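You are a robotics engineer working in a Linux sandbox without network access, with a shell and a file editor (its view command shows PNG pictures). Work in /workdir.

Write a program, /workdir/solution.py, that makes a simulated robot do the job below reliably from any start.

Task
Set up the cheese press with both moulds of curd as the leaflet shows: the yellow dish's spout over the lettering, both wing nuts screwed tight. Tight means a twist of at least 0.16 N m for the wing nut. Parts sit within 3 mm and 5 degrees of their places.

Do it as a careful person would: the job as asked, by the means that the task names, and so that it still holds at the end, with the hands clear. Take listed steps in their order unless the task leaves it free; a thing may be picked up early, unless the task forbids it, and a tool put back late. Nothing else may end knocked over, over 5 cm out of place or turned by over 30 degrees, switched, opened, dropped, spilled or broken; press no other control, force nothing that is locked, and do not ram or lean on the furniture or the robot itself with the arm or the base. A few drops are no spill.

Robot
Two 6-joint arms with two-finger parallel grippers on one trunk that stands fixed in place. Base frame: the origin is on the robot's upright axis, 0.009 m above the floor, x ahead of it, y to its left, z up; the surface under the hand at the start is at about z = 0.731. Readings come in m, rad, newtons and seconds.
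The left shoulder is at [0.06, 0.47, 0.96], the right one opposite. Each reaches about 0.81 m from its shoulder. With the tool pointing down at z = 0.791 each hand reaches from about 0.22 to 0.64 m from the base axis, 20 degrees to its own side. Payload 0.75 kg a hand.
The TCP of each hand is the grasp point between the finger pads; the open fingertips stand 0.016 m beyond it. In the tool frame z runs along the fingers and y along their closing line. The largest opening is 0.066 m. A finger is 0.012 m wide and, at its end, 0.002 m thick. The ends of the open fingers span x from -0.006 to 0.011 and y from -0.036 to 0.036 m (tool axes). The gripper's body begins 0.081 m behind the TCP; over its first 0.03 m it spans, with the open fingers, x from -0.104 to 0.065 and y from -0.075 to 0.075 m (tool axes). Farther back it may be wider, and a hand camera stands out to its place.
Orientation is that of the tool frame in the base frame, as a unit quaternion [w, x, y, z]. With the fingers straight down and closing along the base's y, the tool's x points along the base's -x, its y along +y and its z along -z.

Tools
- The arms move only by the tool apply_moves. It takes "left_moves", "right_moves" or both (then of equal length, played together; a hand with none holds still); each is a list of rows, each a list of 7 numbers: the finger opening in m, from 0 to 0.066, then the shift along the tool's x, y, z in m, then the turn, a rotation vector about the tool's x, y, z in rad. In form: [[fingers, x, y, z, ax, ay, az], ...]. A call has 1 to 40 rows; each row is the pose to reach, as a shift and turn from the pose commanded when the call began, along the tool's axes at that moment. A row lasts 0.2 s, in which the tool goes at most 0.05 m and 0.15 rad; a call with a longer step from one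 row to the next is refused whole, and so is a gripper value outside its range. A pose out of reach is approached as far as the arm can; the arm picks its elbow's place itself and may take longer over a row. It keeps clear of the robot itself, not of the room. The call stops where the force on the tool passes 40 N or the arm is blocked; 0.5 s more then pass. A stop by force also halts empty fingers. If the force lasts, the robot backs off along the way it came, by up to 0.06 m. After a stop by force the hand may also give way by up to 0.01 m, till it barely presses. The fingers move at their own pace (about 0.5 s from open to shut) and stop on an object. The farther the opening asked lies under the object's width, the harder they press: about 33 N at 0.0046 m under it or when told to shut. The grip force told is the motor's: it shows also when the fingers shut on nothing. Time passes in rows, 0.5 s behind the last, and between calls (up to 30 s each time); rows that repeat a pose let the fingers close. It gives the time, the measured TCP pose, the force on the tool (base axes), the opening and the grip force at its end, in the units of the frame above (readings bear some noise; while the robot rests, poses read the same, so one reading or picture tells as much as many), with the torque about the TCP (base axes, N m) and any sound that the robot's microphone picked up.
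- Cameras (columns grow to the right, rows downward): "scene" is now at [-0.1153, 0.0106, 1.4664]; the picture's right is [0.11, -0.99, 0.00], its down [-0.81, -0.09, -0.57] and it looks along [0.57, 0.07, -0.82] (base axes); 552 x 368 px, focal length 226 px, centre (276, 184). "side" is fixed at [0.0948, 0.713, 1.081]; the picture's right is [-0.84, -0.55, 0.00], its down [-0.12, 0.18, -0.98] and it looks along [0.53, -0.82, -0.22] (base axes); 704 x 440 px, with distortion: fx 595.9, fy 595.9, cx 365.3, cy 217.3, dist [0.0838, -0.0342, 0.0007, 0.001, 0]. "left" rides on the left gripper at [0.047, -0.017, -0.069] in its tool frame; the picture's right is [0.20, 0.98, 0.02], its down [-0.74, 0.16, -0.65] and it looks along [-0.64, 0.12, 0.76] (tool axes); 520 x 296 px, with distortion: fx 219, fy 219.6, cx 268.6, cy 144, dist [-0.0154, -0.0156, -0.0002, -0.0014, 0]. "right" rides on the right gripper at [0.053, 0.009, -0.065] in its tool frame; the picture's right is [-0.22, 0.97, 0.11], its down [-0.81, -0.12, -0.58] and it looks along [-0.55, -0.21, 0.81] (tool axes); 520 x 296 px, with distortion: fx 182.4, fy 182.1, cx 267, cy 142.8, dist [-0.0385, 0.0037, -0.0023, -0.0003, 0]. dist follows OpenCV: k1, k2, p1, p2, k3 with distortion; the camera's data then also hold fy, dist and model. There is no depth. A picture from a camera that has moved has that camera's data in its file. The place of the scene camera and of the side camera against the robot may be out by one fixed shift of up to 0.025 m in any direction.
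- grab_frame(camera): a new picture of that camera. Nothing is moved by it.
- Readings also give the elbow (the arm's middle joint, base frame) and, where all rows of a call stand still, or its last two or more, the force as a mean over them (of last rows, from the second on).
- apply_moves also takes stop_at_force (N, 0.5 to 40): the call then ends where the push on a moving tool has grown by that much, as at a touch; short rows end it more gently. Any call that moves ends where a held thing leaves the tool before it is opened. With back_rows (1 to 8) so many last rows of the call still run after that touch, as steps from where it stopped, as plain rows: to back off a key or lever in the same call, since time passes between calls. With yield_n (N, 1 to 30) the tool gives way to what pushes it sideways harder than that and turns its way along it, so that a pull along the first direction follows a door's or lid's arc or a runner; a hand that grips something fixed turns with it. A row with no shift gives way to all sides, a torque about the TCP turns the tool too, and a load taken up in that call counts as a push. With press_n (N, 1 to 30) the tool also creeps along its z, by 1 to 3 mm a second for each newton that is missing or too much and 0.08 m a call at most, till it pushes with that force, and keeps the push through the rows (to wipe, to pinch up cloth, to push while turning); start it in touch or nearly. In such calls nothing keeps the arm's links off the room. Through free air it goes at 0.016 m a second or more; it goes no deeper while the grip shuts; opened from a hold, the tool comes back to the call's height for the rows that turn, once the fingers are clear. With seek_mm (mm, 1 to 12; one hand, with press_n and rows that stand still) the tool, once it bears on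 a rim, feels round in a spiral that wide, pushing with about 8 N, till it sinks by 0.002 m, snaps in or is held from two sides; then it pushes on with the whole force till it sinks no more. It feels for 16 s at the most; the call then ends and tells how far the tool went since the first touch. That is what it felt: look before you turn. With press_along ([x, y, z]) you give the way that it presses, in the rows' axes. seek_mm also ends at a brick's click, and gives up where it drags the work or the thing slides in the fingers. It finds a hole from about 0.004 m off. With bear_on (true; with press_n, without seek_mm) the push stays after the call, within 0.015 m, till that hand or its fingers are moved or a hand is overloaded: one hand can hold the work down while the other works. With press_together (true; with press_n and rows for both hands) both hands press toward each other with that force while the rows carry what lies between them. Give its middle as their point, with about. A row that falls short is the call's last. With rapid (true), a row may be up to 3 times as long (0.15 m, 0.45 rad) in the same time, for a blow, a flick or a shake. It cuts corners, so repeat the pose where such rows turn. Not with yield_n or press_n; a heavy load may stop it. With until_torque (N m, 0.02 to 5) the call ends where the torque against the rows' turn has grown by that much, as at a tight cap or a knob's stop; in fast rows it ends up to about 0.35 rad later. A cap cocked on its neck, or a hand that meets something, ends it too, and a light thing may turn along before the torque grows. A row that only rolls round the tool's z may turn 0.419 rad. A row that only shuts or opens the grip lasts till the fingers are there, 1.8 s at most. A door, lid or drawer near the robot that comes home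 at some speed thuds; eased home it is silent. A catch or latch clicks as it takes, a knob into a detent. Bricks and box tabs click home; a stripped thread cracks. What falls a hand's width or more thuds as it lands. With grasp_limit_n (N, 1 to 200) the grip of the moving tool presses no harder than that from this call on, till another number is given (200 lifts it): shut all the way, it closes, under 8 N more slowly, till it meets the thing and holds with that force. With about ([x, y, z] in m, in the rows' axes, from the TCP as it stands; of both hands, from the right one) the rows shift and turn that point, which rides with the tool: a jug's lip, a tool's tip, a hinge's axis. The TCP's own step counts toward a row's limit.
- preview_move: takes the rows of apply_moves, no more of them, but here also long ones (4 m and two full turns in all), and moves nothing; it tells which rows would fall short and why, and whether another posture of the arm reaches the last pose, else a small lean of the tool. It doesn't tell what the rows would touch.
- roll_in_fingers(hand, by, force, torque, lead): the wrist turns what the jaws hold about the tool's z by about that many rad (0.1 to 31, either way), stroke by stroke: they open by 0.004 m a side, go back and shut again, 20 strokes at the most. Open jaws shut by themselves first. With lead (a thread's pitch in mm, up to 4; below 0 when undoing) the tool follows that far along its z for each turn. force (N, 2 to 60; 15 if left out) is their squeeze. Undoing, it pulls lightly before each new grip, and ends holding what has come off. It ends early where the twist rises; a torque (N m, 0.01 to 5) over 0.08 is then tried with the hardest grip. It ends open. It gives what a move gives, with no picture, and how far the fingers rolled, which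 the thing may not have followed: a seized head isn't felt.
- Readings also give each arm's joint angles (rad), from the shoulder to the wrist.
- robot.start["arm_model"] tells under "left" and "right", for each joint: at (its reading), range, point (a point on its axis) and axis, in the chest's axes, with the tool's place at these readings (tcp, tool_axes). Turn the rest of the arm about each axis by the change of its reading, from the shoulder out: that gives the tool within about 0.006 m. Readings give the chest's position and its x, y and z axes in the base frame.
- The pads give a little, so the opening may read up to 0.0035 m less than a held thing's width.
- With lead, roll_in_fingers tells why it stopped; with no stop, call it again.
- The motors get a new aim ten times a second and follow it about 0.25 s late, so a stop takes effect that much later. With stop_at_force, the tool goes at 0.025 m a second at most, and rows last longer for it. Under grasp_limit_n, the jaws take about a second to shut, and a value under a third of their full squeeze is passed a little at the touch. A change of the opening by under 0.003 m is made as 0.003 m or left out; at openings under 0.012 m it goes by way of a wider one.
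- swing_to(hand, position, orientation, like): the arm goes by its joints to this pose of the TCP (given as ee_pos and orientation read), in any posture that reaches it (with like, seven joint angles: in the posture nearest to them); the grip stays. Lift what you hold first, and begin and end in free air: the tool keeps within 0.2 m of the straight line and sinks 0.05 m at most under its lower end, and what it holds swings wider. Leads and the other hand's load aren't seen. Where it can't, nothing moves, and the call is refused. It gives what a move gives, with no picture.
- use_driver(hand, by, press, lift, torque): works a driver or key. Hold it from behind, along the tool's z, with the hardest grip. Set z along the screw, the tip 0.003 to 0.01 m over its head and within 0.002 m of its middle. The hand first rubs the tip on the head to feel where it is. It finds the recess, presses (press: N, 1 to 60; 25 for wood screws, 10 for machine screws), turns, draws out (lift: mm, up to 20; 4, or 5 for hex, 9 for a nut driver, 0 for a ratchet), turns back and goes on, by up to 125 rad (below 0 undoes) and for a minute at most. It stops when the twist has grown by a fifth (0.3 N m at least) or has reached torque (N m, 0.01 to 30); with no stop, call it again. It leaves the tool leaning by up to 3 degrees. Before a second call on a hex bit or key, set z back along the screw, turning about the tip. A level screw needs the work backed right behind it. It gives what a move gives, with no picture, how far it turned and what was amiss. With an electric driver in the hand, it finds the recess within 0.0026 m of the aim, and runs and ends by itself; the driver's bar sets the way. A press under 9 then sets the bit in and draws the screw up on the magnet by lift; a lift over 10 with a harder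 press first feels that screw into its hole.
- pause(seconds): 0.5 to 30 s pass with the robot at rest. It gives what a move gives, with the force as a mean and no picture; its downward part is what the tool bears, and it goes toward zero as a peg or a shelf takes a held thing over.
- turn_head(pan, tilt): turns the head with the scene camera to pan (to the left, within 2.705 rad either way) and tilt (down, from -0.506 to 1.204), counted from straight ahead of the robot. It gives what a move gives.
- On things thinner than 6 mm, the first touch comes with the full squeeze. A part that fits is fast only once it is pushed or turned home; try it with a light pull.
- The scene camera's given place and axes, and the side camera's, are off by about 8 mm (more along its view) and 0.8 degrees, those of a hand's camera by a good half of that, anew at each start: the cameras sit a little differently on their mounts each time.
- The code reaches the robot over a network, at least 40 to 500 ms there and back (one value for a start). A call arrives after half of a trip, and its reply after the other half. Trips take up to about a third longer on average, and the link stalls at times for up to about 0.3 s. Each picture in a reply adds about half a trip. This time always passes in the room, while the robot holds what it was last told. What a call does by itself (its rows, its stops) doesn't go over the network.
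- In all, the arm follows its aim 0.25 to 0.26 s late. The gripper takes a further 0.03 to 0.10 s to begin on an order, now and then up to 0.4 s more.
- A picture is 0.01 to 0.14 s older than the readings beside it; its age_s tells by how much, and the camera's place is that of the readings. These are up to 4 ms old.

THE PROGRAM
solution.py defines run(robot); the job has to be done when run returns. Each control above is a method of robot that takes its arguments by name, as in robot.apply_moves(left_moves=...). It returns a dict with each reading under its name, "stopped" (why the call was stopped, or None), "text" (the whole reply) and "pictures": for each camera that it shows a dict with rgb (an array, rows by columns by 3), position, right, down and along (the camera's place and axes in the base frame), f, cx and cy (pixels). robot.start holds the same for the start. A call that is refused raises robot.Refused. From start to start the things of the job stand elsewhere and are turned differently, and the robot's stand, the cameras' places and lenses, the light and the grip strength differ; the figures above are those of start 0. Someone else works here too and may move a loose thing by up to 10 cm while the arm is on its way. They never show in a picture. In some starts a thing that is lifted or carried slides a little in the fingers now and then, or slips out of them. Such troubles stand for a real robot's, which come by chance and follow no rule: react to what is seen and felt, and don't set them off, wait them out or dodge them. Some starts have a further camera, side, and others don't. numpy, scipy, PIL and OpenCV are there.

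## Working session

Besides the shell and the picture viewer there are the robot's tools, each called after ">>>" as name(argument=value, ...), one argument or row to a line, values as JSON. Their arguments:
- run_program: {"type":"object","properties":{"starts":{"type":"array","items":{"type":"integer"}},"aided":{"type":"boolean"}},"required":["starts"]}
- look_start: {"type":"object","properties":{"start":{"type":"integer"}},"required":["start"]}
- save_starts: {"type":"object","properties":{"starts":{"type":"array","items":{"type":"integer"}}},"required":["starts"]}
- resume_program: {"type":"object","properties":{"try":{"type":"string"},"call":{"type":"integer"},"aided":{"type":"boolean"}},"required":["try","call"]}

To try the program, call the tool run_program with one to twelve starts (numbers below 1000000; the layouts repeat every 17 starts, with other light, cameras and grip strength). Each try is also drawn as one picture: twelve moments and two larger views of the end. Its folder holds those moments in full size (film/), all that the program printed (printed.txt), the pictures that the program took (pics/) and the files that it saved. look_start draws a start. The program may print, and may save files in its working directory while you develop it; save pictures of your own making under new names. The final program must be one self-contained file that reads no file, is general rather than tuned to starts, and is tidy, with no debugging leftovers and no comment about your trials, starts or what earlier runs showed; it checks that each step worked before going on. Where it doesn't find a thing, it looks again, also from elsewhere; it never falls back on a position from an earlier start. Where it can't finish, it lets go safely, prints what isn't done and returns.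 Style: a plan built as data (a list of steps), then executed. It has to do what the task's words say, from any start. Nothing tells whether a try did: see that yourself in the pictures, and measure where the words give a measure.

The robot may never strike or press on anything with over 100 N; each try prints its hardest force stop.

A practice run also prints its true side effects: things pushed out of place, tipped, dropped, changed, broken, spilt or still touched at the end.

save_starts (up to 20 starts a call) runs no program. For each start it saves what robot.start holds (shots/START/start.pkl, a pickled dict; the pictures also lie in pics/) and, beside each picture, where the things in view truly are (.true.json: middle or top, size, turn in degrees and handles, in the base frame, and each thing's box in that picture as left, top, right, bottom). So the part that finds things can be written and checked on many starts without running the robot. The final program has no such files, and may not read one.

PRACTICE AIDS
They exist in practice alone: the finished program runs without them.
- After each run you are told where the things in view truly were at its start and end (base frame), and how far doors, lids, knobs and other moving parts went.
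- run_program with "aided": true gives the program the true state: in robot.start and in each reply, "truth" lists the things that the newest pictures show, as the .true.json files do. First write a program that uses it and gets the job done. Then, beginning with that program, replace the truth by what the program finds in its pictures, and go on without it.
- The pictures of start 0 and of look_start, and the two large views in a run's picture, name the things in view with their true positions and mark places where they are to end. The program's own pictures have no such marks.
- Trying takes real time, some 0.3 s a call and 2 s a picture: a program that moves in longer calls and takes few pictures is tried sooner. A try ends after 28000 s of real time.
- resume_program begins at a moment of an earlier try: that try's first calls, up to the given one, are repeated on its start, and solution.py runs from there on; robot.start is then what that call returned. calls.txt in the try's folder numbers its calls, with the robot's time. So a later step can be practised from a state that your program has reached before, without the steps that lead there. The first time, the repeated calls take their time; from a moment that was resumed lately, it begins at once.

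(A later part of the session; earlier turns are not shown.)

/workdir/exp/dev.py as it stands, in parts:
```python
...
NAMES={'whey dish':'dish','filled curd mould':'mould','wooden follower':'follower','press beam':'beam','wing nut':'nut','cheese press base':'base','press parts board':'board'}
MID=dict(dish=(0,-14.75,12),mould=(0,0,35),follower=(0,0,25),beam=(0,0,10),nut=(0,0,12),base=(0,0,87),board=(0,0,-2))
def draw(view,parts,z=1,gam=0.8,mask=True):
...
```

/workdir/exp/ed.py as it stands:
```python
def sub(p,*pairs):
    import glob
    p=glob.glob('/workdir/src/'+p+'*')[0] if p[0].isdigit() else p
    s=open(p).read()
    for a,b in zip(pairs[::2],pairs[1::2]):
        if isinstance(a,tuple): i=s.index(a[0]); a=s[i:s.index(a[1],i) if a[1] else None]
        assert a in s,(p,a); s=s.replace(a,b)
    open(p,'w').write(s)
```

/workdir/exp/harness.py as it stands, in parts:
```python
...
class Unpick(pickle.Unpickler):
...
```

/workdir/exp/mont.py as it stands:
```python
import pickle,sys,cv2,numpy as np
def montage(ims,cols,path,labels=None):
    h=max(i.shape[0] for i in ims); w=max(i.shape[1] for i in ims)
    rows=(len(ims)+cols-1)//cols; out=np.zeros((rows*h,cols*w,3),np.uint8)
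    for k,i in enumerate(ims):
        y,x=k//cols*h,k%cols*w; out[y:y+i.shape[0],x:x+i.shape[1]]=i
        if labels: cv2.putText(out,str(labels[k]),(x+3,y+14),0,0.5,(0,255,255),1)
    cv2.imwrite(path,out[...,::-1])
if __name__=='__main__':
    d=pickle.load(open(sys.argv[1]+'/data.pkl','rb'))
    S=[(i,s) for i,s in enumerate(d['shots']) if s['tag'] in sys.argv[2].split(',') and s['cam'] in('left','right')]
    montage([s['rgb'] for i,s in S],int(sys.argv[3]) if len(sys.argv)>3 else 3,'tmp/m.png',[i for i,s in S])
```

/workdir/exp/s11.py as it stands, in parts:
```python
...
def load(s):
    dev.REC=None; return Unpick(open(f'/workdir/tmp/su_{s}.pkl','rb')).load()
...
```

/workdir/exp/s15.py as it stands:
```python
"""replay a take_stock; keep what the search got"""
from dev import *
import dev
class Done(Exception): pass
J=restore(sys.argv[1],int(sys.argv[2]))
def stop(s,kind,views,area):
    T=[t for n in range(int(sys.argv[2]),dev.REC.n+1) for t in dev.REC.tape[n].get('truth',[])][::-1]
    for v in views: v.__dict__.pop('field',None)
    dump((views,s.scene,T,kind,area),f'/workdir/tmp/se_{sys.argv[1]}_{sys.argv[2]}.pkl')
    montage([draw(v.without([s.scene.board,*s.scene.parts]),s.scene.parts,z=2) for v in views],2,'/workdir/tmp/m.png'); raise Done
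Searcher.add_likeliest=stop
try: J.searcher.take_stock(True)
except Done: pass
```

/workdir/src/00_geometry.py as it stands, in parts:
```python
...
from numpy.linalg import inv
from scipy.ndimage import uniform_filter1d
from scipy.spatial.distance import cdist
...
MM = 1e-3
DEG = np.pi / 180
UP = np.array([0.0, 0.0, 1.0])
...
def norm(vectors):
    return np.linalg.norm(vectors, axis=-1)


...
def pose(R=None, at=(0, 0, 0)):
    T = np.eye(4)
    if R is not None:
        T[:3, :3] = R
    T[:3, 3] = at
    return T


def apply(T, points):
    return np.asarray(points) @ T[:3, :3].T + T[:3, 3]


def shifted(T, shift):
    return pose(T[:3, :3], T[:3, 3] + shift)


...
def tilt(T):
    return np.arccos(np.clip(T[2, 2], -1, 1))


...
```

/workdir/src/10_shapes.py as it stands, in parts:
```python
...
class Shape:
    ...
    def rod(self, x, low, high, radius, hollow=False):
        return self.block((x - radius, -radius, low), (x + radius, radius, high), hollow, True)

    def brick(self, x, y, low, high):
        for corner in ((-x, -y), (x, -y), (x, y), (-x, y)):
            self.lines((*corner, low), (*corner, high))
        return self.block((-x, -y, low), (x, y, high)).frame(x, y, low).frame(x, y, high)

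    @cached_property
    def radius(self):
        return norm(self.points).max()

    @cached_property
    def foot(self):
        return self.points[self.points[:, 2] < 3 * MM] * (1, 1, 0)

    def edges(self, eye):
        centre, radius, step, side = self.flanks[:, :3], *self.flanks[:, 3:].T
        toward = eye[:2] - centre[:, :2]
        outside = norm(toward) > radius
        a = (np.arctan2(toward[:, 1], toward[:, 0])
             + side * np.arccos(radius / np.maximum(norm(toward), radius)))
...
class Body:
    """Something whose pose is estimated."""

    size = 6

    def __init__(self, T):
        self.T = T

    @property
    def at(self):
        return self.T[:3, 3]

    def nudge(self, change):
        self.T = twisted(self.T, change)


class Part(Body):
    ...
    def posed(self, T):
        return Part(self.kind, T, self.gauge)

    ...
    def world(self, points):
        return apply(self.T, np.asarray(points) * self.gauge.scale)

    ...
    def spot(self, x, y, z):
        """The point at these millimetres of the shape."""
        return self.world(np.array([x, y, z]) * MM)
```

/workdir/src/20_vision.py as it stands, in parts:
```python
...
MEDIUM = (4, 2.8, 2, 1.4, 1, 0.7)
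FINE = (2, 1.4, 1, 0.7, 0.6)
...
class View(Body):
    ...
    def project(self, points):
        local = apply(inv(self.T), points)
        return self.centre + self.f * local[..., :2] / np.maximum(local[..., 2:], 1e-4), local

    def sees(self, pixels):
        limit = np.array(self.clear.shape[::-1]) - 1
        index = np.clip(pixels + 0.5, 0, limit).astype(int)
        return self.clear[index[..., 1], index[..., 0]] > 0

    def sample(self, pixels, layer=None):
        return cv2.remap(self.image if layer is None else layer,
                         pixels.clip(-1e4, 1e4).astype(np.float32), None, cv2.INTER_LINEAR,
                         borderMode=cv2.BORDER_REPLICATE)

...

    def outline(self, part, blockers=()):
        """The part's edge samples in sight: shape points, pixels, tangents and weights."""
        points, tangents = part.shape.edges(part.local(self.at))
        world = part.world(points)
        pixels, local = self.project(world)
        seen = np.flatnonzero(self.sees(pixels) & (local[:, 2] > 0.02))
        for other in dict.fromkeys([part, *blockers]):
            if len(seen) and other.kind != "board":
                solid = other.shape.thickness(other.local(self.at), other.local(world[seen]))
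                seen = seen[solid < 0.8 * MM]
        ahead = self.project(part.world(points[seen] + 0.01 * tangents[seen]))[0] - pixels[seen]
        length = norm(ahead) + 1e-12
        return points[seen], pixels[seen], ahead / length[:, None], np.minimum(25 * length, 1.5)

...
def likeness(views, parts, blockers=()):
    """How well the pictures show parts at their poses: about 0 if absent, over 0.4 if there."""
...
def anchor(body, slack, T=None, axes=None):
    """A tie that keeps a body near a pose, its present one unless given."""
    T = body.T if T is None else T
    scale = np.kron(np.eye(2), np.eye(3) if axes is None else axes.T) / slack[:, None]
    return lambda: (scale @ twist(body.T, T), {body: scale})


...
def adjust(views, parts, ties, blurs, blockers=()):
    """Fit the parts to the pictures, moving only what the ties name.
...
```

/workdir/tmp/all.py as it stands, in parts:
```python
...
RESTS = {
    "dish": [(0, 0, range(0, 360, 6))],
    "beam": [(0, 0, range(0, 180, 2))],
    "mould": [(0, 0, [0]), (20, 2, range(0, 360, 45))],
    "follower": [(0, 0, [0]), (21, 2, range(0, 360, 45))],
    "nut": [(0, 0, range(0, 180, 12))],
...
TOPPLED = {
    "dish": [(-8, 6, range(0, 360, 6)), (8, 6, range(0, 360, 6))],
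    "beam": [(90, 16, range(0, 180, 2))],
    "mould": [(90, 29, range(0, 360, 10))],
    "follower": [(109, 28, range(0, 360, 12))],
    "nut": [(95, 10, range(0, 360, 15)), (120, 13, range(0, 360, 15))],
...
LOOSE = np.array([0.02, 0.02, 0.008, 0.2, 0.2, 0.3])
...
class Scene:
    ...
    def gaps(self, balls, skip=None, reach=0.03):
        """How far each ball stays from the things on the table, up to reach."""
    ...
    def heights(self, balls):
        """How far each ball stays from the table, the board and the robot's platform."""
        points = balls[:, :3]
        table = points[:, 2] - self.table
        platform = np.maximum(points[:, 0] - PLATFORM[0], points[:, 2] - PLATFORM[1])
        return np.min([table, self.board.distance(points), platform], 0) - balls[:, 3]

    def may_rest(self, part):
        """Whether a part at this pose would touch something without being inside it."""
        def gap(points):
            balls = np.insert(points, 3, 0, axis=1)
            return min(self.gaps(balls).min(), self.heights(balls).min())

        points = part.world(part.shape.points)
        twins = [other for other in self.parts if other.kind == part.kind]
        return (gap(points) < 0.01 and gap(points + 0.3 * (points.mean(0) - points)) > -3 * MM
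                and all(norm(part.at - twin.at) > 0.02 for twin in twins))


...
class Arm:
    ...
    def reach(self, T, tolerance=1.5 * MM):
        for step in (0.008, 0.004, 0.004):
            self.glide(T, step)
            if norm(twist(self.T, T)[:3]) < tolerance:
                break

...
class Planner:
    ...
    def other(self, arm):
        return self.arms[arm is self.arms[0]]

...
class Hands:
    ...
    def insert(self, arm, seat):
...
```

>>> run_program(
  starts=[32,33,34,35,36,37,38,39],
  aided=true,
)

```text
start 32: the program ran to its end; ended at 1464 s after 650 calls; force stops 0; side effects: none; picture: runs/032_start32/film.png
truly, at the start (base frame, m): whey dish middle [0.422, 0.297, 0.758], turned 163.0 degrees; filled curd mould middle [0.595, 0.222, 0.781], turned -180.0 degrees; wooden follower middle [0.471, -0.219, 0.771], turned -20.0 degrees; filled curd mould middle [0.457, -0.38, 0.781], turned -83.0 degrees; wooden follower middle [0.708, 0.322, 0.767], turned -12.0 degrees; press beam middle [0.652, -0.169, 0.756], turned -86.0 degrees; wing nut middle [0.547, -0.224, 0.758], turned -119.0 degrees; wing nut middle [0.611, -0.293, 0.758], turned 75.0 degrees; cheese press base middle [0.498, 0.002, 0.833], turned -91.0 degrees; press parts board middle [0.538, 0.001, 0.744], turned -91.0 degrees; oak tile frame middle [0.355, 0.005, 0.652], turned -91.0 degrees; tile parts board middle [0.393, 0.004, 0.643], turned -91.0 degrees
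truly, at the end (base frame, m): whey dish middle [0.482, 0.002, 0.793], turned -93.0 degrees; filled curd mould middle [0.499, 0.043, 0.821], turned 175.0 degrees; wooden follower middle [0.494, -0.04, 0.86], turned 83.0 degrees; filled curd mould middle [0.494, -0.04, 0.821], turned -100.0 degrees; wooden follower middle [0.498, 0.042, 0.86], turned -94.0 degrees; press beam middle [0.495, 0.002, 0.895], turned -93.0 degrees; wing nut middle [0.501, 0.109, 0.918], turned -142.0 degrees; wing nut middle [0.491, -0.105, 0.918], turned 52.0 degrees
Could not lower the beam over the studs: out of the right arm's reach.
undone []

start 33: the program ran to its end; ended at 1492 s after 683 calls; force stops 0; side effects: none; picture: runs/032_start33/film.png
truly, at the start (base frame, m): whey dish middle [0.422, 0.25, 0.757], turned -96.0 degrees; filled curd mould middle [0.38, -0.269, 0.774], turned 62.0 degrees; wooden follower middle [0.569, 0.222, 0.77], turned -10.0 degrees; filled curd mould middle [0.382, -0.388, 0.774], turned -150.0 degrees; wooden follower middle [0.588, 0.3, 0.77], turned -5.0 degrees; press beam middle [0.63, -0.151, 0.755], turned 75.0 degrees; wing nut middle [0.521, -0.256, 0.757], turned -146.0 degrees; wing nut middle [0.539, -0.351, 0.757], turned 77.0 degrees; cheese press base middle [0.499, -0.073, 0.83], turned -87.0 degrees; press parts board middle [0.538, -0.071, 0.744], turned -87.0 degrees; oak tile frame middle [0.355, -0.08, 0.653], turned -87.0 degrees
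truly, at the end (base frame, m): whey dish middle [0.489, -0.087, 0.791], turned -85.0 degrees; filled curd mould middle [0.5, -0.045, 0.819], turned -72.0 degrees; wooden follower middle [0.505, -0.126, 0.857], turned -2.0 degrees; filled curd mould middle [0.506, -0.126, 0.819], turned -30.0 degrees; wooden follower middle [0.5, -0.045, 0.857], turned 6.0 degrees; press beam middle [0.503, -0.085, 0.891], turned 94.0 degrees; wing nut middle [0.495, 0.019, 0.913], turned -89.0 degrees; wing nut middle [0.511, -0.19, 0.913], turned 64.0 degrees
Could not put the dish on the base, spout over the lettering: the left arm was stopped: stopped in row 4 (left hand): the held thing left the tool; the commanded pose is now the measured one.
Could not put a wing nut on the right stud: the right arm was stopped: stopped in row 5 (right hand): the held thing left the tool; the commanded pose is now the measured one.
undone []

start 34: the program ran to its end; ended at 1461 s after 700 calls; force stops 0; side effects: none; picture: runs/032_start34/film.png
truly, at the start (base frame, m): whey dish middle [0.437, 0.109, 0.752], turned -144.0 degrees; filled curd mould middle [0.558, -0.497, 0.776], turned -4.0 degrees; wooden follower middle [0.721, 0.275, 0.767], turned 86.0 degrees; filled curd mould middle [0.621, 0.184, 0.776], turned 15.0 degrees; wooden follower middle [0.47, -0.366, 0.767], turned -145.0 degrees; press beam middle [0.696, -0.257, 0.752], turned 104.0 degrees; wing nut middle [0.58, -0.372, 0.754], turned 117.0 degrees; wing nut middle [0.632, -0.436, 0.754], turned -148.0 degrees; cheese press base middle [0.559, -0.155, 0.827], turned -90.0 degrees; oak tile frame middle [0.413, -0.155, 0.65], turned -90.0 degrees; press parts board middle [0.598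, -0.156, 0.741], turned -90.0 degrees; tile parts board middle [0.453, -0.155, 0.64], turned -90.0 degrees
truly, at the end (base frame, m): whey dish middle [0.531, -0.138, 0.788], turned -98.0 degrees; filled curd mould middle [0.538, -0.18, 0.815], turned 107.0 degrees; wooden follower middle [0.549, -0.099, 0.854], turned -44.0 degrees; filled curd mould middle [0.549, -0.099, 0.815], turned -101.0 degrees; wooden follower middle [0.538, -0.18, 0.854], turned 126.0 degrees; press beam middle [0.543, -0.139, 0.887], turned 82.0 degrees; wing nut middle [0.558, -0.037, 0.909], turned 27.0 degrees; wing nut middle [0.53, -0.243, 0.909], turned 48.0 degrees
undone []

start 35: the program ran to its end; ended at 1101 s after 549 calls; force stops 0; side effects: none; picture: runs/032_start35/film.png
truly, at the start (base frame, m): whey dish middle [0.443, 0.151, 0.757], turned 159.0 degrees; filled curd mould middle [0.4, -0.262, 0.78], turned 143.0 degrees; wooden follower middle [0.354, -0.031, 0.765], turned -84.0 degrees; filled curd mould middle [0.451, -0.475, 0.78], turned -6.0 degrees; wooden follower middle [0.687, 0.246, 0.765], turned -74.0 degrees; press beam middle [0.599, -0.167, 0.755], turned 76.0 degrees; wing nut middle [0.528, -0.309, 0.757], turned 167.0 degrees; wing nut middle [0.653, -0.374, 0.757], turned -33.0 degrees; cheese press base middle [0.481, -0.084, 0.831], turned -90.0 degrees; press parts board middle [0.52, -0.084, 0.743], turned -90.0 degrees
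truly, at the end (base frame, m): whey dish middle [0.468, -0.085, 0.792], turned -90.0 degrees; filled curd mould middle [0.482, -0.043, 0.819], turned 82.0 degrees; wooden follower middle [0.482, -0.125, 0.859], turned 90.0 degrees; filled curd mould middle [0.482, -0.126, 0.819], turned -54.0 degrees; wooden follower middle [0.481, -0.043, 0.859], turned -78.0 degrees; press beam middle [0.482, -0.084, 0.893], turned 90.0 degrees; wing nut middle [0.482, 0.022, 0.916], turned 50.0 degrees; wing nut middle [0.482, -0.191, 0.916], turned -116.0 degrees
undone []

start 36: the program ran to its end; ended at 2294 s after 635 calls; force stops 0; side effects: none; picture: runs/032_start36/film.png
truly, at the start (base frame, m): whey dish middle [0.521, 0.155, 0.758], turned -55.0 degrees; filled curd mould middle [0.69, 0.063, 0.78], turned 107.0 degrees; wooden follower middle [0.41, -0.018, 0.77], turned -100.0 degrees; filled curd mould middle [0.333, -0.543, 0.776], turned -87.0 degrees; wooden follower middle [0.399, -0.435, 0.77], turned -21.0 degrees; press beam middle [0.658, -0.172, 0.756], turned -98.0 degrees; wing nut middle [0.499, -0.43, 0.758], turned 151.0 degrees; wing nut middle [0.578, -0.618, 0.758], turned -38.0 degrees; cheese press base middle [0.493, -0.21, 0.829], turned -97.0 degrees; press parts board middle [0.531, -0.214, 0.745], turned -97.0 degrees; oak tile frame middle [0.348, -0.193, 0.654], turned -97.0 degrees; tile parts board middle [0.386, -0.198, 0.644], turned -97.0 degrees
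truly, at the end (base frame, m): whey dish middle [0.48, -0.204, 0.794], turned -97.0 degrees; filled curd mould middle [0.69, 0.063, 0.78], turned 107.0 degrees; wooden follower middle [0.483, -0.053, 0.77], turned -136.0 degrees; filled curd mould middle [0.333, -0.543, 0.776], turned -87.0 degrees; wooden follower middle [0.399, -0.435, 0.77], turned -21.0 degrees; press beam middle [0.658, -0.172, 0.756], turned -98.0 degrees; wing nut middle [0.499, -0.43, 0.758], turned 151.0 degrees; wing nut middle [0.578, -0.618, 0.758], turned -38.0 degrees
Could not put the dish on the base, spout over the lettering: the right arm was stopped: stopped in row 6 (right hand): the held thing left the tool; the commanded pose is now the measured one.
Could not put the dish on the base, spout over the lettering: the right arm was stopped: stopped in row 3 (right hand): the held thing left the tool; the commanded pose is now the measured one.
Could not put the dish on the base, spout over the lettering: cannot find a dish.
Could not put the dish on the base, spout over the lettering: cannot find a dish.
Could not put the dish on the base, spout over the lettering: cannot find a dish.
Could not put the dish on the base, spout over the lettering: cannot find a dish.
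Could not put the dish on the base, spout over the lettering: cannot find a dish.
Could not put the dish on the base, spout over the lettering: cannot find a dish.
Could not put the dish on the base, spout over the lettering: cannot find a dish.
Could not put the dish on the base, spout over the lettering: cannot find a dish.
Could not put the dish on the base, spout over the lettering: cannot find a dish.
Could not put the dish on the base, spout over the lettering: cannot find a dish.
undone ['put the dish on the base, spout over the lettering']

start 37: the program ran to its end; ended at 1371 s after 640 calls; force stops 0; side effects: none; picture: runs/032_start37/film.png
truly, at the start (base frame, m): whey dish middle [0.357, 0.319, 0.765], turned -50.0 degrees; filled curd mould middle [0.524, -0.333, 0.787], turned -51.0 degrees; wooden follower middle [0.479, -0.21, 0.777], turned -52.0 degrees; filled curd mould middle [0.572, 0.43, 0.787], turned -51.0 degrees; wooden follower middle [0.484, 0.418, 0.777], turned -70.0 degrees; press beam middle [0.611, 0.025, 0.763], turned 110.0 degrees; wing nut middle [0.649, -0.158, 0.765], turned 106.0 degrees; wing nut middle [0.636, -0.303, 0.765], turned 155.0 degrees; cheese press base middle [0.483, 0.023, 0.836], turned -84.0 degrees; press parts board middle [0.521, 0.026, 0.752], turned -84.0 degrees
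truly, at the end (base frame, m): whey dish middle [0.469, 0.017, 0.798], turned -86.0 degrees; filled curd mould middle [0.485, -0.022, 0.825], turned -100.0 degrees; wooden follower middle [0.486, -0.022, 0.863], turned 22.0 degrees; filled curd mould middle [0.48, 0.058, 0.825], turned -42.0 degrees; wooden follower middle [0.481, 0.057, 0.863], turned -126.0 degrees; press beam middle [0.483, 0.017, 0.896], turned 94.0 degrees; wing nut middle [0.477, 0.119, 0.917], turned 169.0 degrees; wing nut middle [0.49, -0.085, 0.917], turned 175.0 degrees
Could not screw the right wing nut tight: the right arm was stopped: stopped in row 2 (right hand): the held thing left the tool; the commanded pose is now the measured one.
undone []

start 38: the program ran to its end; ended at 1332 s after 650 calls; force stops 0; side effects: none; picture: runs/032_start38/film.png
truly, at the start (base frame, m): whey dish middle [0.473, 0.12, 0.762], turned 29.0 degrees; filled curd mould middle [0.366, -0.188, 0.777], turned 133.0 degrees; wooden follower middle [0.629, 0.084, 0.774], turned 93.0 degrees; filled curd mould middle [0.442, -0.45, 0.783], turned 160.0 degrees; wooden follower middle [0.629, 0.246, 0.774], turned 21.0 degrees; press beam middle [0.648, -0.14, 0.76], turned 92.0 degrees; wing nut middle [0.61, -0.361, 0.762], turned -74.0 degrees; wing nut middle [0.546, -0.512, 0.762], turned -116.0 degrees; cheese press base middle [0.501, -0.146, 0.832], turned -95.0 degrees; press parts board middle [0.538, -0.149, 0.749], turned -95.0 degrees; oak tile frame middle [0.354, -0.133, 0.659], turned -95.0 degrees; tile parts board middle [0.393, -0.136, 0.648], turned -95.0 degrees
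truly, at the end (base frame, m): whey dish middle [0.48, -0.147, 0.795], turned -93.0 degrees; filled curd mould middle [0.496, -0.108, 0.821], turned 40.0 degrees; wooden follower middle [0.493, -0.187, 0.858], turned -122.0 degrees; filled curd mould middle [0.492, -0.187, 0.821], turned -26.0 degrees; wooden follower middle [0.497, -0.108, 0.858], turned 55.0 degrees; press beam middle [0.495, -0.149, 0.891], turned 87.0 degrees; wing nut middle [0.5, -0.048, 0.912], turned 113.0 degrees; wing nut middle [0.489, -0.249, 0.912], turned 117.0 degrees
undone []

start 39: the program ran to its end; ended at 1399 s after 702 calls; force stops 0; side effects: none; picture: runs/032_start39/film.png
truly, at the start (base frame, m): whey dish middle [0.459, 0.217, 0.772], turned 126.0 degrees; filled curd mould middle [0.429, -0.28, 0.794], turned 43.0 degrees; wooden follower middle [0.529, -0.506, 0.784], turned -51.0 degrees; filled curd mould middle [0.591, 0.133, 0.794], turned 97.0 degrees; wooden follower middle [0.642, 0.262, 0.784], turned 49.0 degrees; press beam middle [0.634, -0.078, 0.77], turned 94.0 degrees; wing nut middle [0.568, -0.282, 0.772], turned 127.0 degrees; wing nut middle [0.557, -0.341, 0.772], turned 176.0 degrees; cheese press base middle [0.509, -0.098, 0.843], turned -90.0 degrees; press parts board middle [0.547, -0.098, 0.759], turned -90.0 degrees
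truly, at the end (base frame, m): whey dish middle [0.492, -0.099, 0.805], turned -92.0 degrees; filled curd mould middle [0.504, -0.139, 0.832], turned -151.0 degrees; wooden follower middle [0.504, -0.139, 0.87], turned -89.0 degrees; filled curd mould middle [0.507, -0.06, 0.832], turned 82.0 degrees; wooden follower middle [0.508, -0.06, 0.87], turned 82.0 degrees; press beam middle [0.505, -0.099, 0.903], turned 89.0 degrees; wing nut middle [0.508, 0.003, 0.924], turned -133.0 degrees; wing nut middle [0.503, -0.202, 0.924], turned 64.0 degrees
Could not lower the beam over the studs: the beam does not go in.
undone []
```

View /workdir/runs/032_start34/film.png

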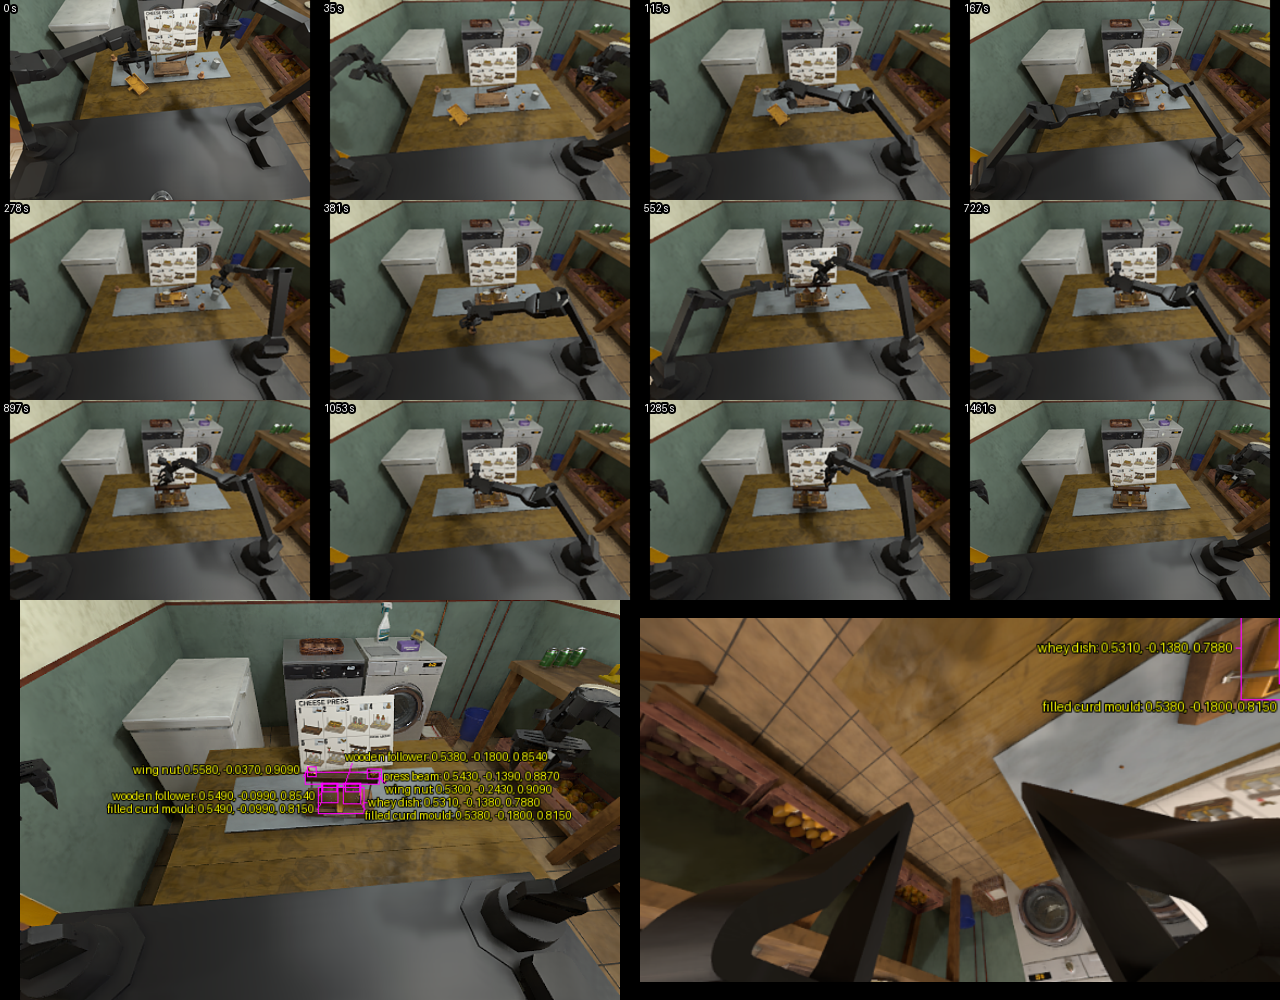

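```bash
cd /workdir; for s in 32 33 34 35 37 38 39; do echo "== $s"; grep -E "turn|gap|#### +(screw|take)" runs/032_start$s/trace.txt | grep -B6 -E "#### +(screw the right|take)" | sed 's/turn //; s/lean //; s/\[.*\]//; s/rel.*//; s/####.*/||/' | awk '{$1="";printf "%s;",$0}'; echo; done; df -h /workdir | tail -1
```

```text
== 32
 left -10 w 3.2 by 90 False; gap 2.8; left -10 w 50.4 by 51 True; gap 2.9; left -10 w 50.4 by 4 True; gap 3.3; ||;; right -10 w 3.2 by 4 True; gap 5.0; right -10 w 3.2 by 4 True; gap 5.0; right -10 w 3.2 by 3 True; gap 4.4; ||;
== 33
 left -35 w 3.0 by 89 False; gap 2.1; left -35 w 49.5 by 3 True; gap 1.8; left -35 w 49.5 by 5 True; gap 2.2; ||;; right 0 w 49.5 by 180 False; gap 4.4; right 0 w 49.5 by 99 True; gap 3.8; right 0 w 49.5 by 3 True; gap 4.3; ||;
== 34
 right -45 w 3.1 by 36 False; gap 2.2; right -45 w 3.1 by 1 True; gap 1.5; right -45 w 3.1 by 15 True; gap 2.2; ||;; right 0 w 49.1 by 178 False; gap 3.2; right 0 w 49.1 by 111 True; gap 3.3; right 0 w 49.1 by 3 True; gap 3.2; ||;
== 35
 left -35 w 3.1 by 91 False; gap 1.8; left -35 w 50.2 by 39 True; gap 2.0; left -35 w 50.2 by 1 True; gap 2.0; ||;; right 0 w 50.2 by 178 False; gap 4.7; right 0 w 50.2 by 96 True; gap 3.4; right 0 w 49.9 by 4 True; gap 2.7; ||;
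== 37
 gap 4.2; gap 3.9; left -5 w 48.3 by 3 True; gap 5.0; left -5 w 48.3 by 11 False; gap 3.8; ||;; right -20 w 48.3 by 92 False; gap 5.7; right -20 w 3.0 by 87 False; gap 3.5; right -20 w 48.3 by 9 True; gap 3.3; ||; gap 3.7; right -15 w 48.3 by 3 True; gap 3.5; right -15 w 48.3 by 2 True; gap 3.8; ||;
== 38
 gap 3.0; right -35 w 47.6 by 62 True; gap 2.3; gap 2.1; right -35 w 47.6 by 4 True; gap 2.3; ||;; right 0 w 47.6 by 180 False; gap 3.4; right 0 w 47.6 by 44 True; gap 2.7; right 0 w 47.6 by 5 True; gap 3.8; ||;
== 39
 left -50 w 2.9 by 92 False; gap 1.5; left -50 w 48.2 by 42 True; gap 1.6; left -50 w 48.0 by 1 True; gap 0.8; ||;; gap 2.9; right 0 w 48.2 by 95 True; gap 2.8; gap 2.8; right 0 w 48.2 by 4 True; gap 3.2; ||;
/dev/vda        252G  9.2G   72G  12% /
```

```bash
cd /workdir; rm -rf tmp/src_bak3; cp -r src tmp/src_bak3
grep -E "####|SETBACK|LOST|SEARCH" runs/032_start36/trace.txt | cut -c1-150 | head -14; for s in 32 39; do grep -B7 SETBACK runs/032_start$s/trace.txt | cut -c1-200; done;  grep -B4 -m1 SETBACK runs/031_start31/trace.txt | cut -c1-200; ls runs/032_start36/state* | head -30 | tr '\n' ' '
```

```text
0 ####  find the press and its parts clock 0.0 cpu 0 real 0
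62 ####  put the dish on the base, spout over the lettering clock 94.4 cpu 44 real 185
89 SETBACK Stopped('the right arm was stopped: stopped in row 6 (right hand): the held thing left the tool; the commanded pose is now the measured one
90 LOST dish [390.2 -28.5 876.2]
92 ####  put the dish on the base, spout over the lettering clock 192.0 cpu 48 real 252
94 LOST follower [416.7 -15.  746.8]
102 SEARCH dish [(array([405.7, -19.1, 746.9]), 9, 0.75)] [([0.386, -0.015, 0.755], -120.0, 8)]
110 SEARCH follower [(array([489.5, -49.5, 746.5]), 0, 0.72)] [([0.483, -0.053, 0.77], -136.0, 0), ([0.399, -0.435, 0.77], -21.0, 0)]
138 SETBACK Stopped('the right arm was stopped: stopped in row 3 (right hand): the held thing left the tool; the commanded pose is now the measured on
139 LOST dish [ 503.1 -204.5  791.2]
141 ####  put the dish on the base, spout over the lettering clock 334.1 cpu 62 real 381
151 SEARCH dish [] [([0.48, -0.204, 0.794], -97.0, 2)]
190 SEARCH dish [] [([0.48, -0.204, 0.794], -97.0, 2)]
190 SETBACK Setback('cannot find a dish') ['fit:1802']
232 inspect beam 0.87 [  2.8   0.1 186.5] -0.2 err [-4.5  1.   0.1] tilt 1.0/0 | base err [-4.2  0.9 -1.9]
236 inspect beam 0.84 [  0.2  -0.6 177.2] -0.1 err [-3.5  0.9  0.9] tilt 0.4/1 | base err [-3.9  1.  -0.8]
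239 inspect beam 0.87 [ -0.    1.4 182.6] -0.2 err [-4.3  0.5  0.3] tilt 1.8/1 | base err [-4.3  0.5 -1.7]
242 inspect beam 0.88 [  1.7   0.9 192.7] -0.4 err [-3.8  0.7 -0.5] tilt 1.4/1 | base err [-4.3  1.4 -1.6]
247 inspect beam 0.82 [  0.5  -1.2 181.2] -0.2 err [-3.7  0.5  0.3] tilt 0.9/1 | base err [-3.6  1.  -1.4]
250 inspect beam 0.84 [  0.3  -0.3 170.3] 0.2 err [-4.5 -0.   0.3] tilt 4.6/4 | base err [-4.5  0.4 -1.5]
253 inspect beam 0.86 [  2.8  -0.2 183.4] 0.2 err [-5.3  3.2 -0.1] tilt 4.6/4 | base err [-5.3  3.3 -1.8]
253 SETBACK Setback("out of the right arm's reach") ['fit:1809', 'insert:1778', 'enter:1763', 'reach:1182', 'glide:1168', 'joints:1131']
332 inspect beam 0.7 [-11.   13.2 197.4] -18.4 err [11.6 33.4 -1.8] tilt 8.6/8 | base err [ 0.5 -8.3 -2.8]
335 inspect beam 0.51 [  7.   -3.4 179.6] 4.5 err [-2.3 32.2  1.2] tilt 4.5/6 | base err [ 3.6 -3.3 -1.1]
340 inspect beam 0.57 [  5.2   2.2 180.9] 2.6 err [-0.2 30.   2.7] tilt 3.0/6 | base err [ 3.7 -2.7 -0.9]
345 inspect beam 0.47 [  5.4   0.5 179.8] 2.9 err [-3.3 28.2  3.2] tilt 2.9/5 | base err [ 2.9 -3.1 -1.3]
345 locate beam 0.73 err [-0.7 27.7  4.3] tilt 6.4/5 w 29.8 ('pad', array([28. ,  4.3, 13.5]))
345 inspect beam 0.52 [  7.   -1.8 180.6] 7.7 err [-5.  26.3  4.4] tilt 5.1/5 | base err [ 3.2 -3.3 -0.8]
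348 inspect beam 0.54 [-10.3  -0.5 176. ] 2.4 err [ 2.2 27.6  0.7] tilt 1.0/0 | base err [ 3.6 -3.3 -1.2]
349 SETBACK Setback('the beam does not go in') ['fit:1809', 'insert:1782']
313 inspect nut 0.49 [107.6  -0.7 188.5] -0.2 err [-2.3 -4.8  4.5] tilt 0.5/2 | base err [-2.5 -1.8 -1.2]
316 inspect nut 0.54 [106.8  -0.2 178.5] -0.5 err [-2.5 -4.2  3.3] tilt 0.8/2 | base err [-2.6 -2.1 -1.2]
319 inspect nut 0.3 [109.3   2.  173.6] -10.1 err [  0.6 -15.    5.4] tilt 2.0/48 | base err [-2.  -1.9 -1. ]
319 locate nut 0.29 err [  0.  -14.9   5.4] tilt 1.5/48 w 19.4 ('pad', array([-4.8, -2.6,  2.1]))
319 SETBACK Setback('cannot see the nut in the fingers') ['fit:1812', 'insert:1781', 'enter:1771', 'watch:1738', 'check_hold:1731']
runs/032_start36/state141.pkl runs/032_start36/state190.pkl runs/032_start36/state238.pkl runs/032_start36/state288.pkl runs/032_start36/state337.pkl runs/032_start36/state386.pkl runs/032_start36/state437.pkl runs/032_start36/state486.pkl runs/032_start36/state536.pkl runs/032_start36/state585.pkl runs/032_start36/state62.pkl runs/032_start36/state634.pkl runs/032_start36/state92.pkl 
```

```bash
cd /workdir; cat > src/35_cloud.py <<'E'
class EdgeCloud:
    """Finds a part at any turn, also on or against other things.

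    Each cell of a box of space gathers the edges that the pictures show there and the known
    things do not explain, as a quadratic form of an edge's direction. Many poses then climb,
    each by itself, to where the part's edges agree best with the cells.
    """

    def __init__(self, scene, views, kind, area):
        self.part = Part(kind, np.eye(4), scene.gauge)
        self.random = np.random.default_rng(len(views))
        shape = self.part.shape
        chosen = self.random.permutation(len(shape.points))[:80]
        self.points = self.part.world(shape.points[chosen] - shape.middle)
        self.tangents = shape.tangents[chosen] / norm(shape.tangents[chosen])[:, None]
        self.radius = norm(self.points).max()
        self.cell = 2.2 * MM + 0.02 * self.radius
        box = np.r_[area, [(scene.table - 0.006, scene.table + 0.23)]]
        self.cells = np.stack(np.meshgrid(*(np.arange(*span, self.cell) for span in box),
                                          indexing="ij"), -1)
        self.room = scene.room(self.cells.reshape(-1, 3), 2 * self.radius)
        self.forms = np.zeros((len(self.room), 3, 3), np.float32)
        self.forms[self.room < -self.cell] = -0.5 * np.eye(3)
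        near = np.flatnonzero((self.room >= -self.cell) & (self.room < 2 * self.radius))
        known = [scene.board, scene.leaflet, *scene.parts]
        fields = {view: view.unexplained(known) for view in views}
        for batch in np.array_split(near, len(near) // 20000 + 1):
            self.forms[batch] = self.gather(fields, self.cells.reshape(-1, 3)[batch])

    def gather(self, fields, points):
        total, cover = 0, 0.5
        for view, field in fields.items():
            pixels, local = view.project(points)
            depth = np.maximum(local[:, 2], 0.02)
            weight = view.sees(pixels) * np.minimum(view.f * self.cell / depth, 1.5)
            edge = weight * (view.sample(pixels[None], field)[0] @ (1, -1j))
            axes = view.T[:3, :2] @ (1, 1j) - np.outer(local[:, :2] @ (1, 1j) / depth, view.T[:3, 2])
            total = total - ((edge[:, None] * axes)[:, None] * axes[..., None]).real
            cover = cover + weight
        return total / cover[:, None, None]

    def scores(self, middles, turns):
        axes = turns.as_matrix().transpose(0, 2, 1)
        index = (self.points @ axes + (middles - self.cells[0, 0, 0])[:, None]) / self.cell + 0.5
        index = np.ravel_multi_index(index.astype(int).T, self.cells.shape[:3], "clip").T
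        tangents = (self.tangents @ axes).astype(np.float32)
        agreement = np.einsum("npi,npij,npj->n", tangents, self.forms[index], tangents)
        return agreement / len(self.points) - 10 * np.maximum(self.room[index].min(1) - 0.006, 0)

    def seeds(self, count):
        """Random poses where the edges are dense, half of them at the turns of a rest."""
        kind, strength = self.part.kind, (self.forms ** 2).sum((1, 2)) * (self.room > 0)
        density = gaussian_filter(strength.reshape(self.cells.shape[:3]), 0.4 * self.radius / self.cell)
        odds = density.ravel().astype(float) ** 2 * (self.room > 0) * (self.room < self.radius)
        middles = self.random.choice(self.cells.reshape(-1, 3), 2 * count, p=odds / odds.sum())
        rests = self.random.choice([rest[0] for rest in RESTS[kind] + TOPPLED[kind]], count)
        resting = Rotation.from_euler("xz", np.c_[rests, self.random.uniform(0, 360, count)], True)
        return middles, Rotation.concatenate([resting, Rotation.random(count, self.random)])

    def best(self, count):
        """Parts at the likeliest poses, best first."""
        middles, turns = self.seeds(40000)
        scores = np.concatenate([self.scores(middles[batch], turns[batch])
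                                 for batch in np.array_split(np.arange(len(middles)), 20)])
        for kept, step in zip(np.geomspace(6000, 200, 80), np.geomspace(0.2, 0.03, 80)):
            order = np.argsort(-scores)[:int(kept)]
            middles, turns, scores = middles[order], turns[order], scores[order]
            jolts = step * self.random.uniform(0.2, 1, (len(order), 1)) * self.random.normal(size=(len(order), 6))
            moved, spun = middles + 0.6 * self.radius * jolts[:, :3], Rotation.from_rotvec(jolts[:, 3:]) * turns
            tried = self.scores(moved, spun)
            better = np.flatnonzero(tried > scores)
            if len(better):
                middles[better], turns[better], scores[better] = moved[better], spun[better], tried[better]
        for _ in range(count):
            index = scores.argmax()
            part = self.part.posed(pose(turns[index].as_matrix()))
            part.score=scores[index]
            scores[norm(middles - middles[index]) / self.radius + 0.5 * norm(turns.apply(UP) - part.T[:3, 2]) < 0.4] = -1
            part.T = shifted(part.T, middles[index] - part.middle)
            yield part
E
cd exp; python - <<'E'
from ed import sub
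sub('00','import uniform_filter1d','import gaussian_filter, uniform_filter1d')
sub('10','''    @cached_property
    def foot(self):''','''    @cached_property
    def middle(self):
        return self.points.mean(0)

    @cached_property
    def foot(self):''','''    @property
    def toppled(self):''','''    @property
    def middle(self):
        return self.world(self.shape.middle)

    @property
    def toppled(self):''')
sub('20','''    def outline(self, part, blockers=()):''','''    def unexplained(self, parts):
        """The edge field without the outlines of these parts."""
        field = self.field.copy()
        for part in parts:
            for pixel, tangent in zip(*self.outline(part, parts)[1:3]):
                half = tangent * 0.6 * part.shape.spacing * MM * self.f / norm(part.at - self.at)
                cv2.polylines(field, [np.int32(np.round([pixel - half, pixel + half]))], False, 0, 2)
        return cv2.GaussianBlur(field, (0, 0), 0.8)

    def outline(self, part, blockers=()):''')
sub('30',('    def may_rest',None),'''    def room(self, points, reach=0.03):
        """How far each point stays from all that is known, up to reach."""
        balls = np.insert(points, 3, 0, axis=1)
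        return np.minimum(self.gaps(balls, reach=reach), self.heights(balls))

    def may_rest(self, part):
        """Whether a part at this pose would touch something without being inside it."""
        points = part.world(part.shape.points)
        twins = [other for other in self.parts if other.kind == part.kind]
        return (self.room(points).min() < 0.01
                and self.room(0.7 * points + 0.3 * part.middle).min() > -3 * MM
                and all(norm(part.at - twin.at) > 0.02 for twin in twins))
''')
E
cat > s19.py <<'E'
"""the cloud on saved searches"""
from dev import *
import dev
dev.REC=None
for f in sorted(glob.glob(f'/workdir/tmp/se_{sys.argv[1]}*.pkl')):
    V,W,T,kind,area=Unpick(open(f,'rb')).load(); known=[p.spot(*MID[kind]) for p in W.parts if p.kind==kind]
    ts=[t for t in T if NAMES.get(t['name'])==kind and all(norm(k-t['centre'])>.02 for k in known)]
    if not ts: print(f,'no truth'); continue
    t=ts[0]; t0=time.time(); C=EdgeCloud(W,V,kind,area); t1=time.time(); P=list(C.best(6)); t2=time.time(); o=''
    for p in P:
        adjust(V,[p],[anchor(p,LOOSE)],FINE if kind=='nut' else MEDIUM,W.parts)
        o+=' [%.2f %.2f %dmm %d]'%(p.score,likeness(V,[p],W.parts),norm(p.spot(*MID[kind])-t['centre'])*1e3,tilt(p.T)/DEG)
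    print(f[16:-4],kind,t['tilt'],'%.0f+%.0f+%.0fs'%(t1-t0,t2-t1,time.time()-t2),o)
E
python s15.py 032_start36 141;python s15.py 032_start36 92; python s15.py 031_start29 183; ls ../runs/030_start21/state*|tr '\n' ' '; python s15.py 030_start21 311; python s19.py ''
```

```text
../runs/030_start21/state102.pkl ../runs/030_start21/state160.pkl ../runs/030_start21/state175.pkl ../runs/030_start21/state211.pkl ../runs/030_start21/state240.pkl ../runs/030_start21/state276.pkl ../runs/030_start21/state311.pkl ../runs/030_start21/state319.pkl ../runs/030_start21/state321.pkl ../runs/030_start21/state62.pkl ../runs/030_start21/state79.pkl 029_start23_404 nut 0 2+2+0s  [0.24 0.18 232mm 41] [0.22 0.38 5mm 60] [0.21 0.23 13mm 38] [0.21 0.42 6mm 36] [0.20 0.36 13mm 91] [0.20 0.48 6mm 11]
030_start21_311 follower 110 2+2+0s  [0.33 0.39 30mm 50] [0.30 0.59 3mm 110] [0.27 0.30 274mm 154] [0.27 0.43 32mm 73] [0.26 0.25 256mm 172] [0.25 0.59 3mm 110]
031_start29_183 follower 128 1+2+0s  [0.29 0.25 291mm 119] [0.28 0.24 267mm 63] [0.28 0.18 269mm 71] [0.27 0.22 307mm 100] [0.26 0.18 272mm 61] [0.26 0.24 275mm 119]
032_start36_141 dish 2 1+2+0s  [0.37 0.75 7mm 1] [0.32 0.71 34mm 178] [0.24 0.28 34mm 20] [0.22 0.59 33mm 173] [0.22 0.31 35mm 150] [0.21 0.69 34mm 1]
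032_start36_92 dish 8 1+2+1s  [0.52 0.75 6mm 8] [0.45 0.75 32mm 171] [-1.00 0.75 6mm 8] [-1.00 0.75 6mm 8] [-1.00 0.75 6mm 8] [-1.00 0.75 6mm 8]
```

```bash
cd /workdir/exp; cat > s18.py <<'E'
from dev import *
import dev
dev.REC=None
V,W,T,kind,area=Unpick(open(f'/workdir/tmp/se_{sys.argv[1]}.pkl','rb')).load()
ims=[]
for v in V:
    f=(norm(v.unexplained([W.board,W.leaflet,*W.parts]))*255).clip(0,255).astype(np.uint8)
    ims+=[draw(v,[],z=1),np.dstack([f]*3)]
montage(ims,2,'/workdir/tmp/m.png')
E
python s18.py 031_start29_183
```

```text
(no output)
```

View /workdir/tmp/m.png

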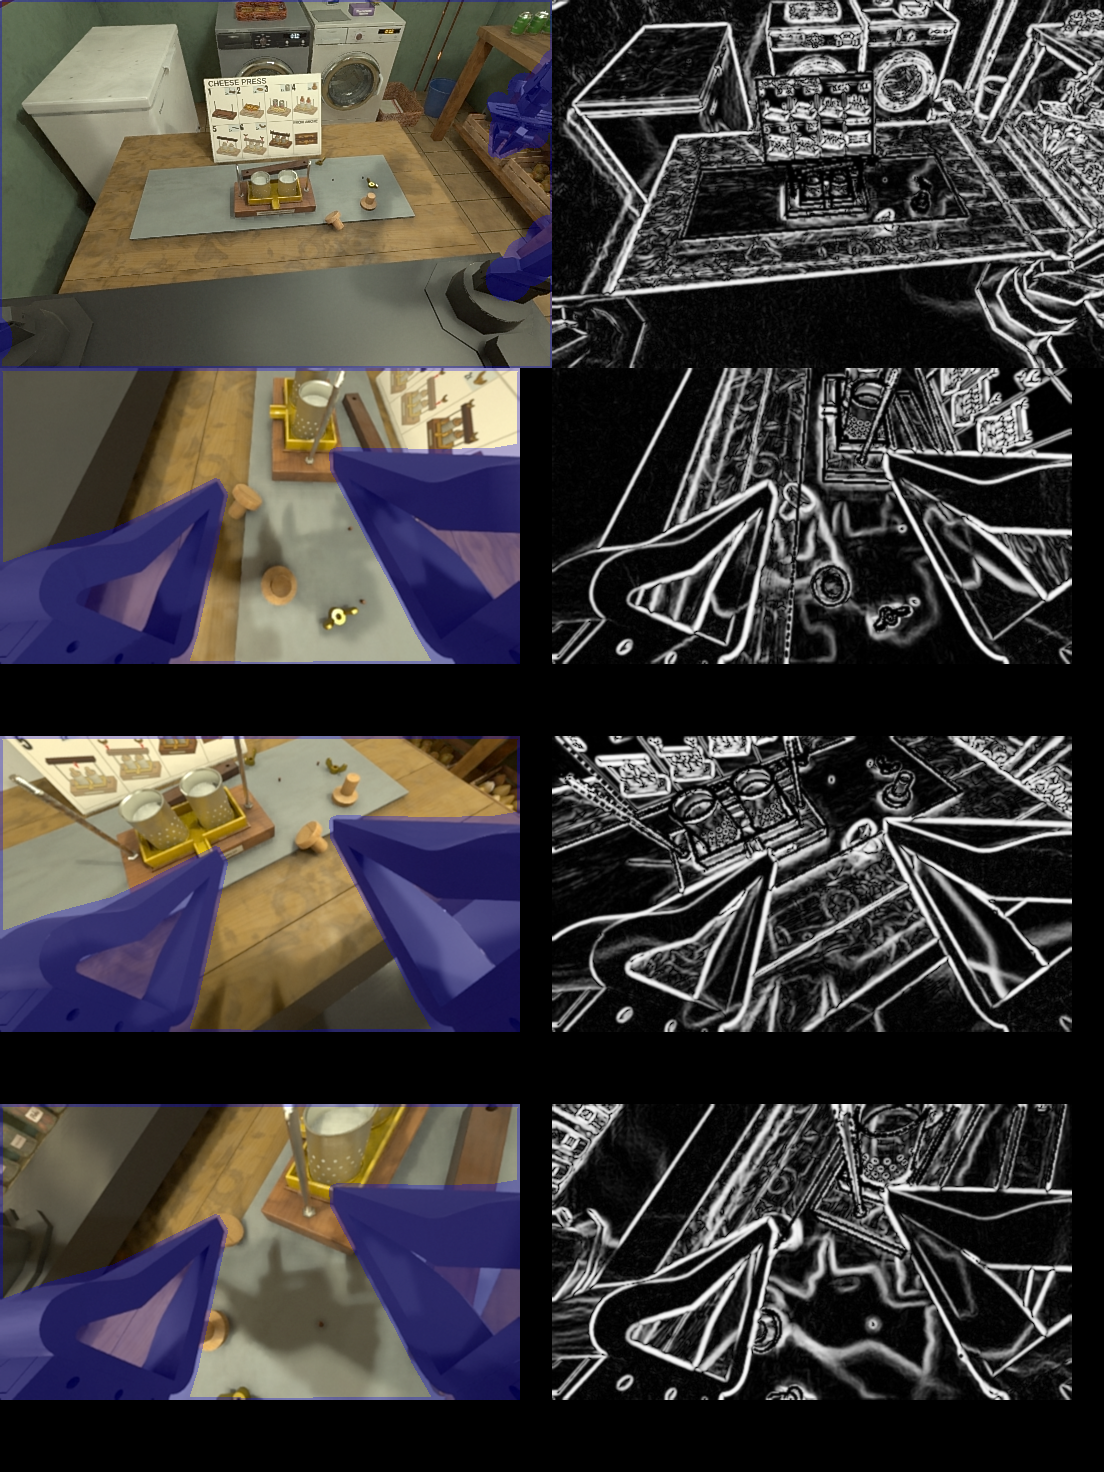

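```bash
cd /workdir/exp; python - <<'E'
from ed import sub
sub('35','total, cover = 0, 0.5','total, cover = 0, 4.0','np.geomspace(6000, 200, 80)','np.geomspace(12000, 1000, 80)')
sub('s19.py',("    t=ts[0]",None),'''    t=ts[0]; t0=time.time(); C=EdgeCloud(W,V,kind,area); t1=time.time(); P=list(C.best(40)); t2=time.time(); o=[]
    for i,p in enumerate(P):
        adjust(V,[p],[anchor(p,LOOSE)],FINE if kind=='nut' else MEDIUM,W.parts); l=likeness(V,[p],W.parts)*W.may_rest(p)
        o.append((-l,' [#%d %.2f %.2f %dmm %d]'%(i,p.score,l,norm(p.spot(*MID[kind])-t['centre'])*1e3,tilt(p.T)/DEG)))
    print(f[16:-4],kind,t['tilt'],'%.0f+%.0f+%.0fs'%(t1-t0,t2-t1,time.time()-t2),*[b for a,b in sorted(o)[:4]],sep=' ')
''')
E
python s19.py ''
```

```text
029_start23_404 nut 0 2+3+2s  [#5 0.12 0.47 6mm 10]  [#37 0.10 0.47 6mm 10]  [#36 0.10 0.47 7mm 35]  [#27 0.10 0.46 6mm 9]
030_start21_311 follower 110 2+4+2s  [#5 0.15 0.60 3mm 110]  [#11 0.13 0.60 3mm 109]  [#22 0.12 0.59 3mm 110]  [#4 0.16 0.59 3mm 110]
031_start29_183 follower 128 2+4+2s  [#4 0.14 0.53 3mm 127]  [#16 0.12 0.43 227mm 129]  [#29 0.11 0.32 241mm 131]  [#2 0.14 0.32 12mm 4]
032_start36_141 dish 2 1+4+3s  [#1 0.19 0.77 7mm 177]  [#0 0.24 0.75 7mm 1]  [#3 0.14 0.42 13mm 19]  [#11 0.12 0.37 61mm 5]
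032_start36_92 dish 8 1+4+3s  [#5 0.21 0.81 7mm 171]  [#0 0.33 0.75 6mm 8]  [#1 0.29 0.75 32mm 171]  [#4 0.22 0.70 32mm 8]
```

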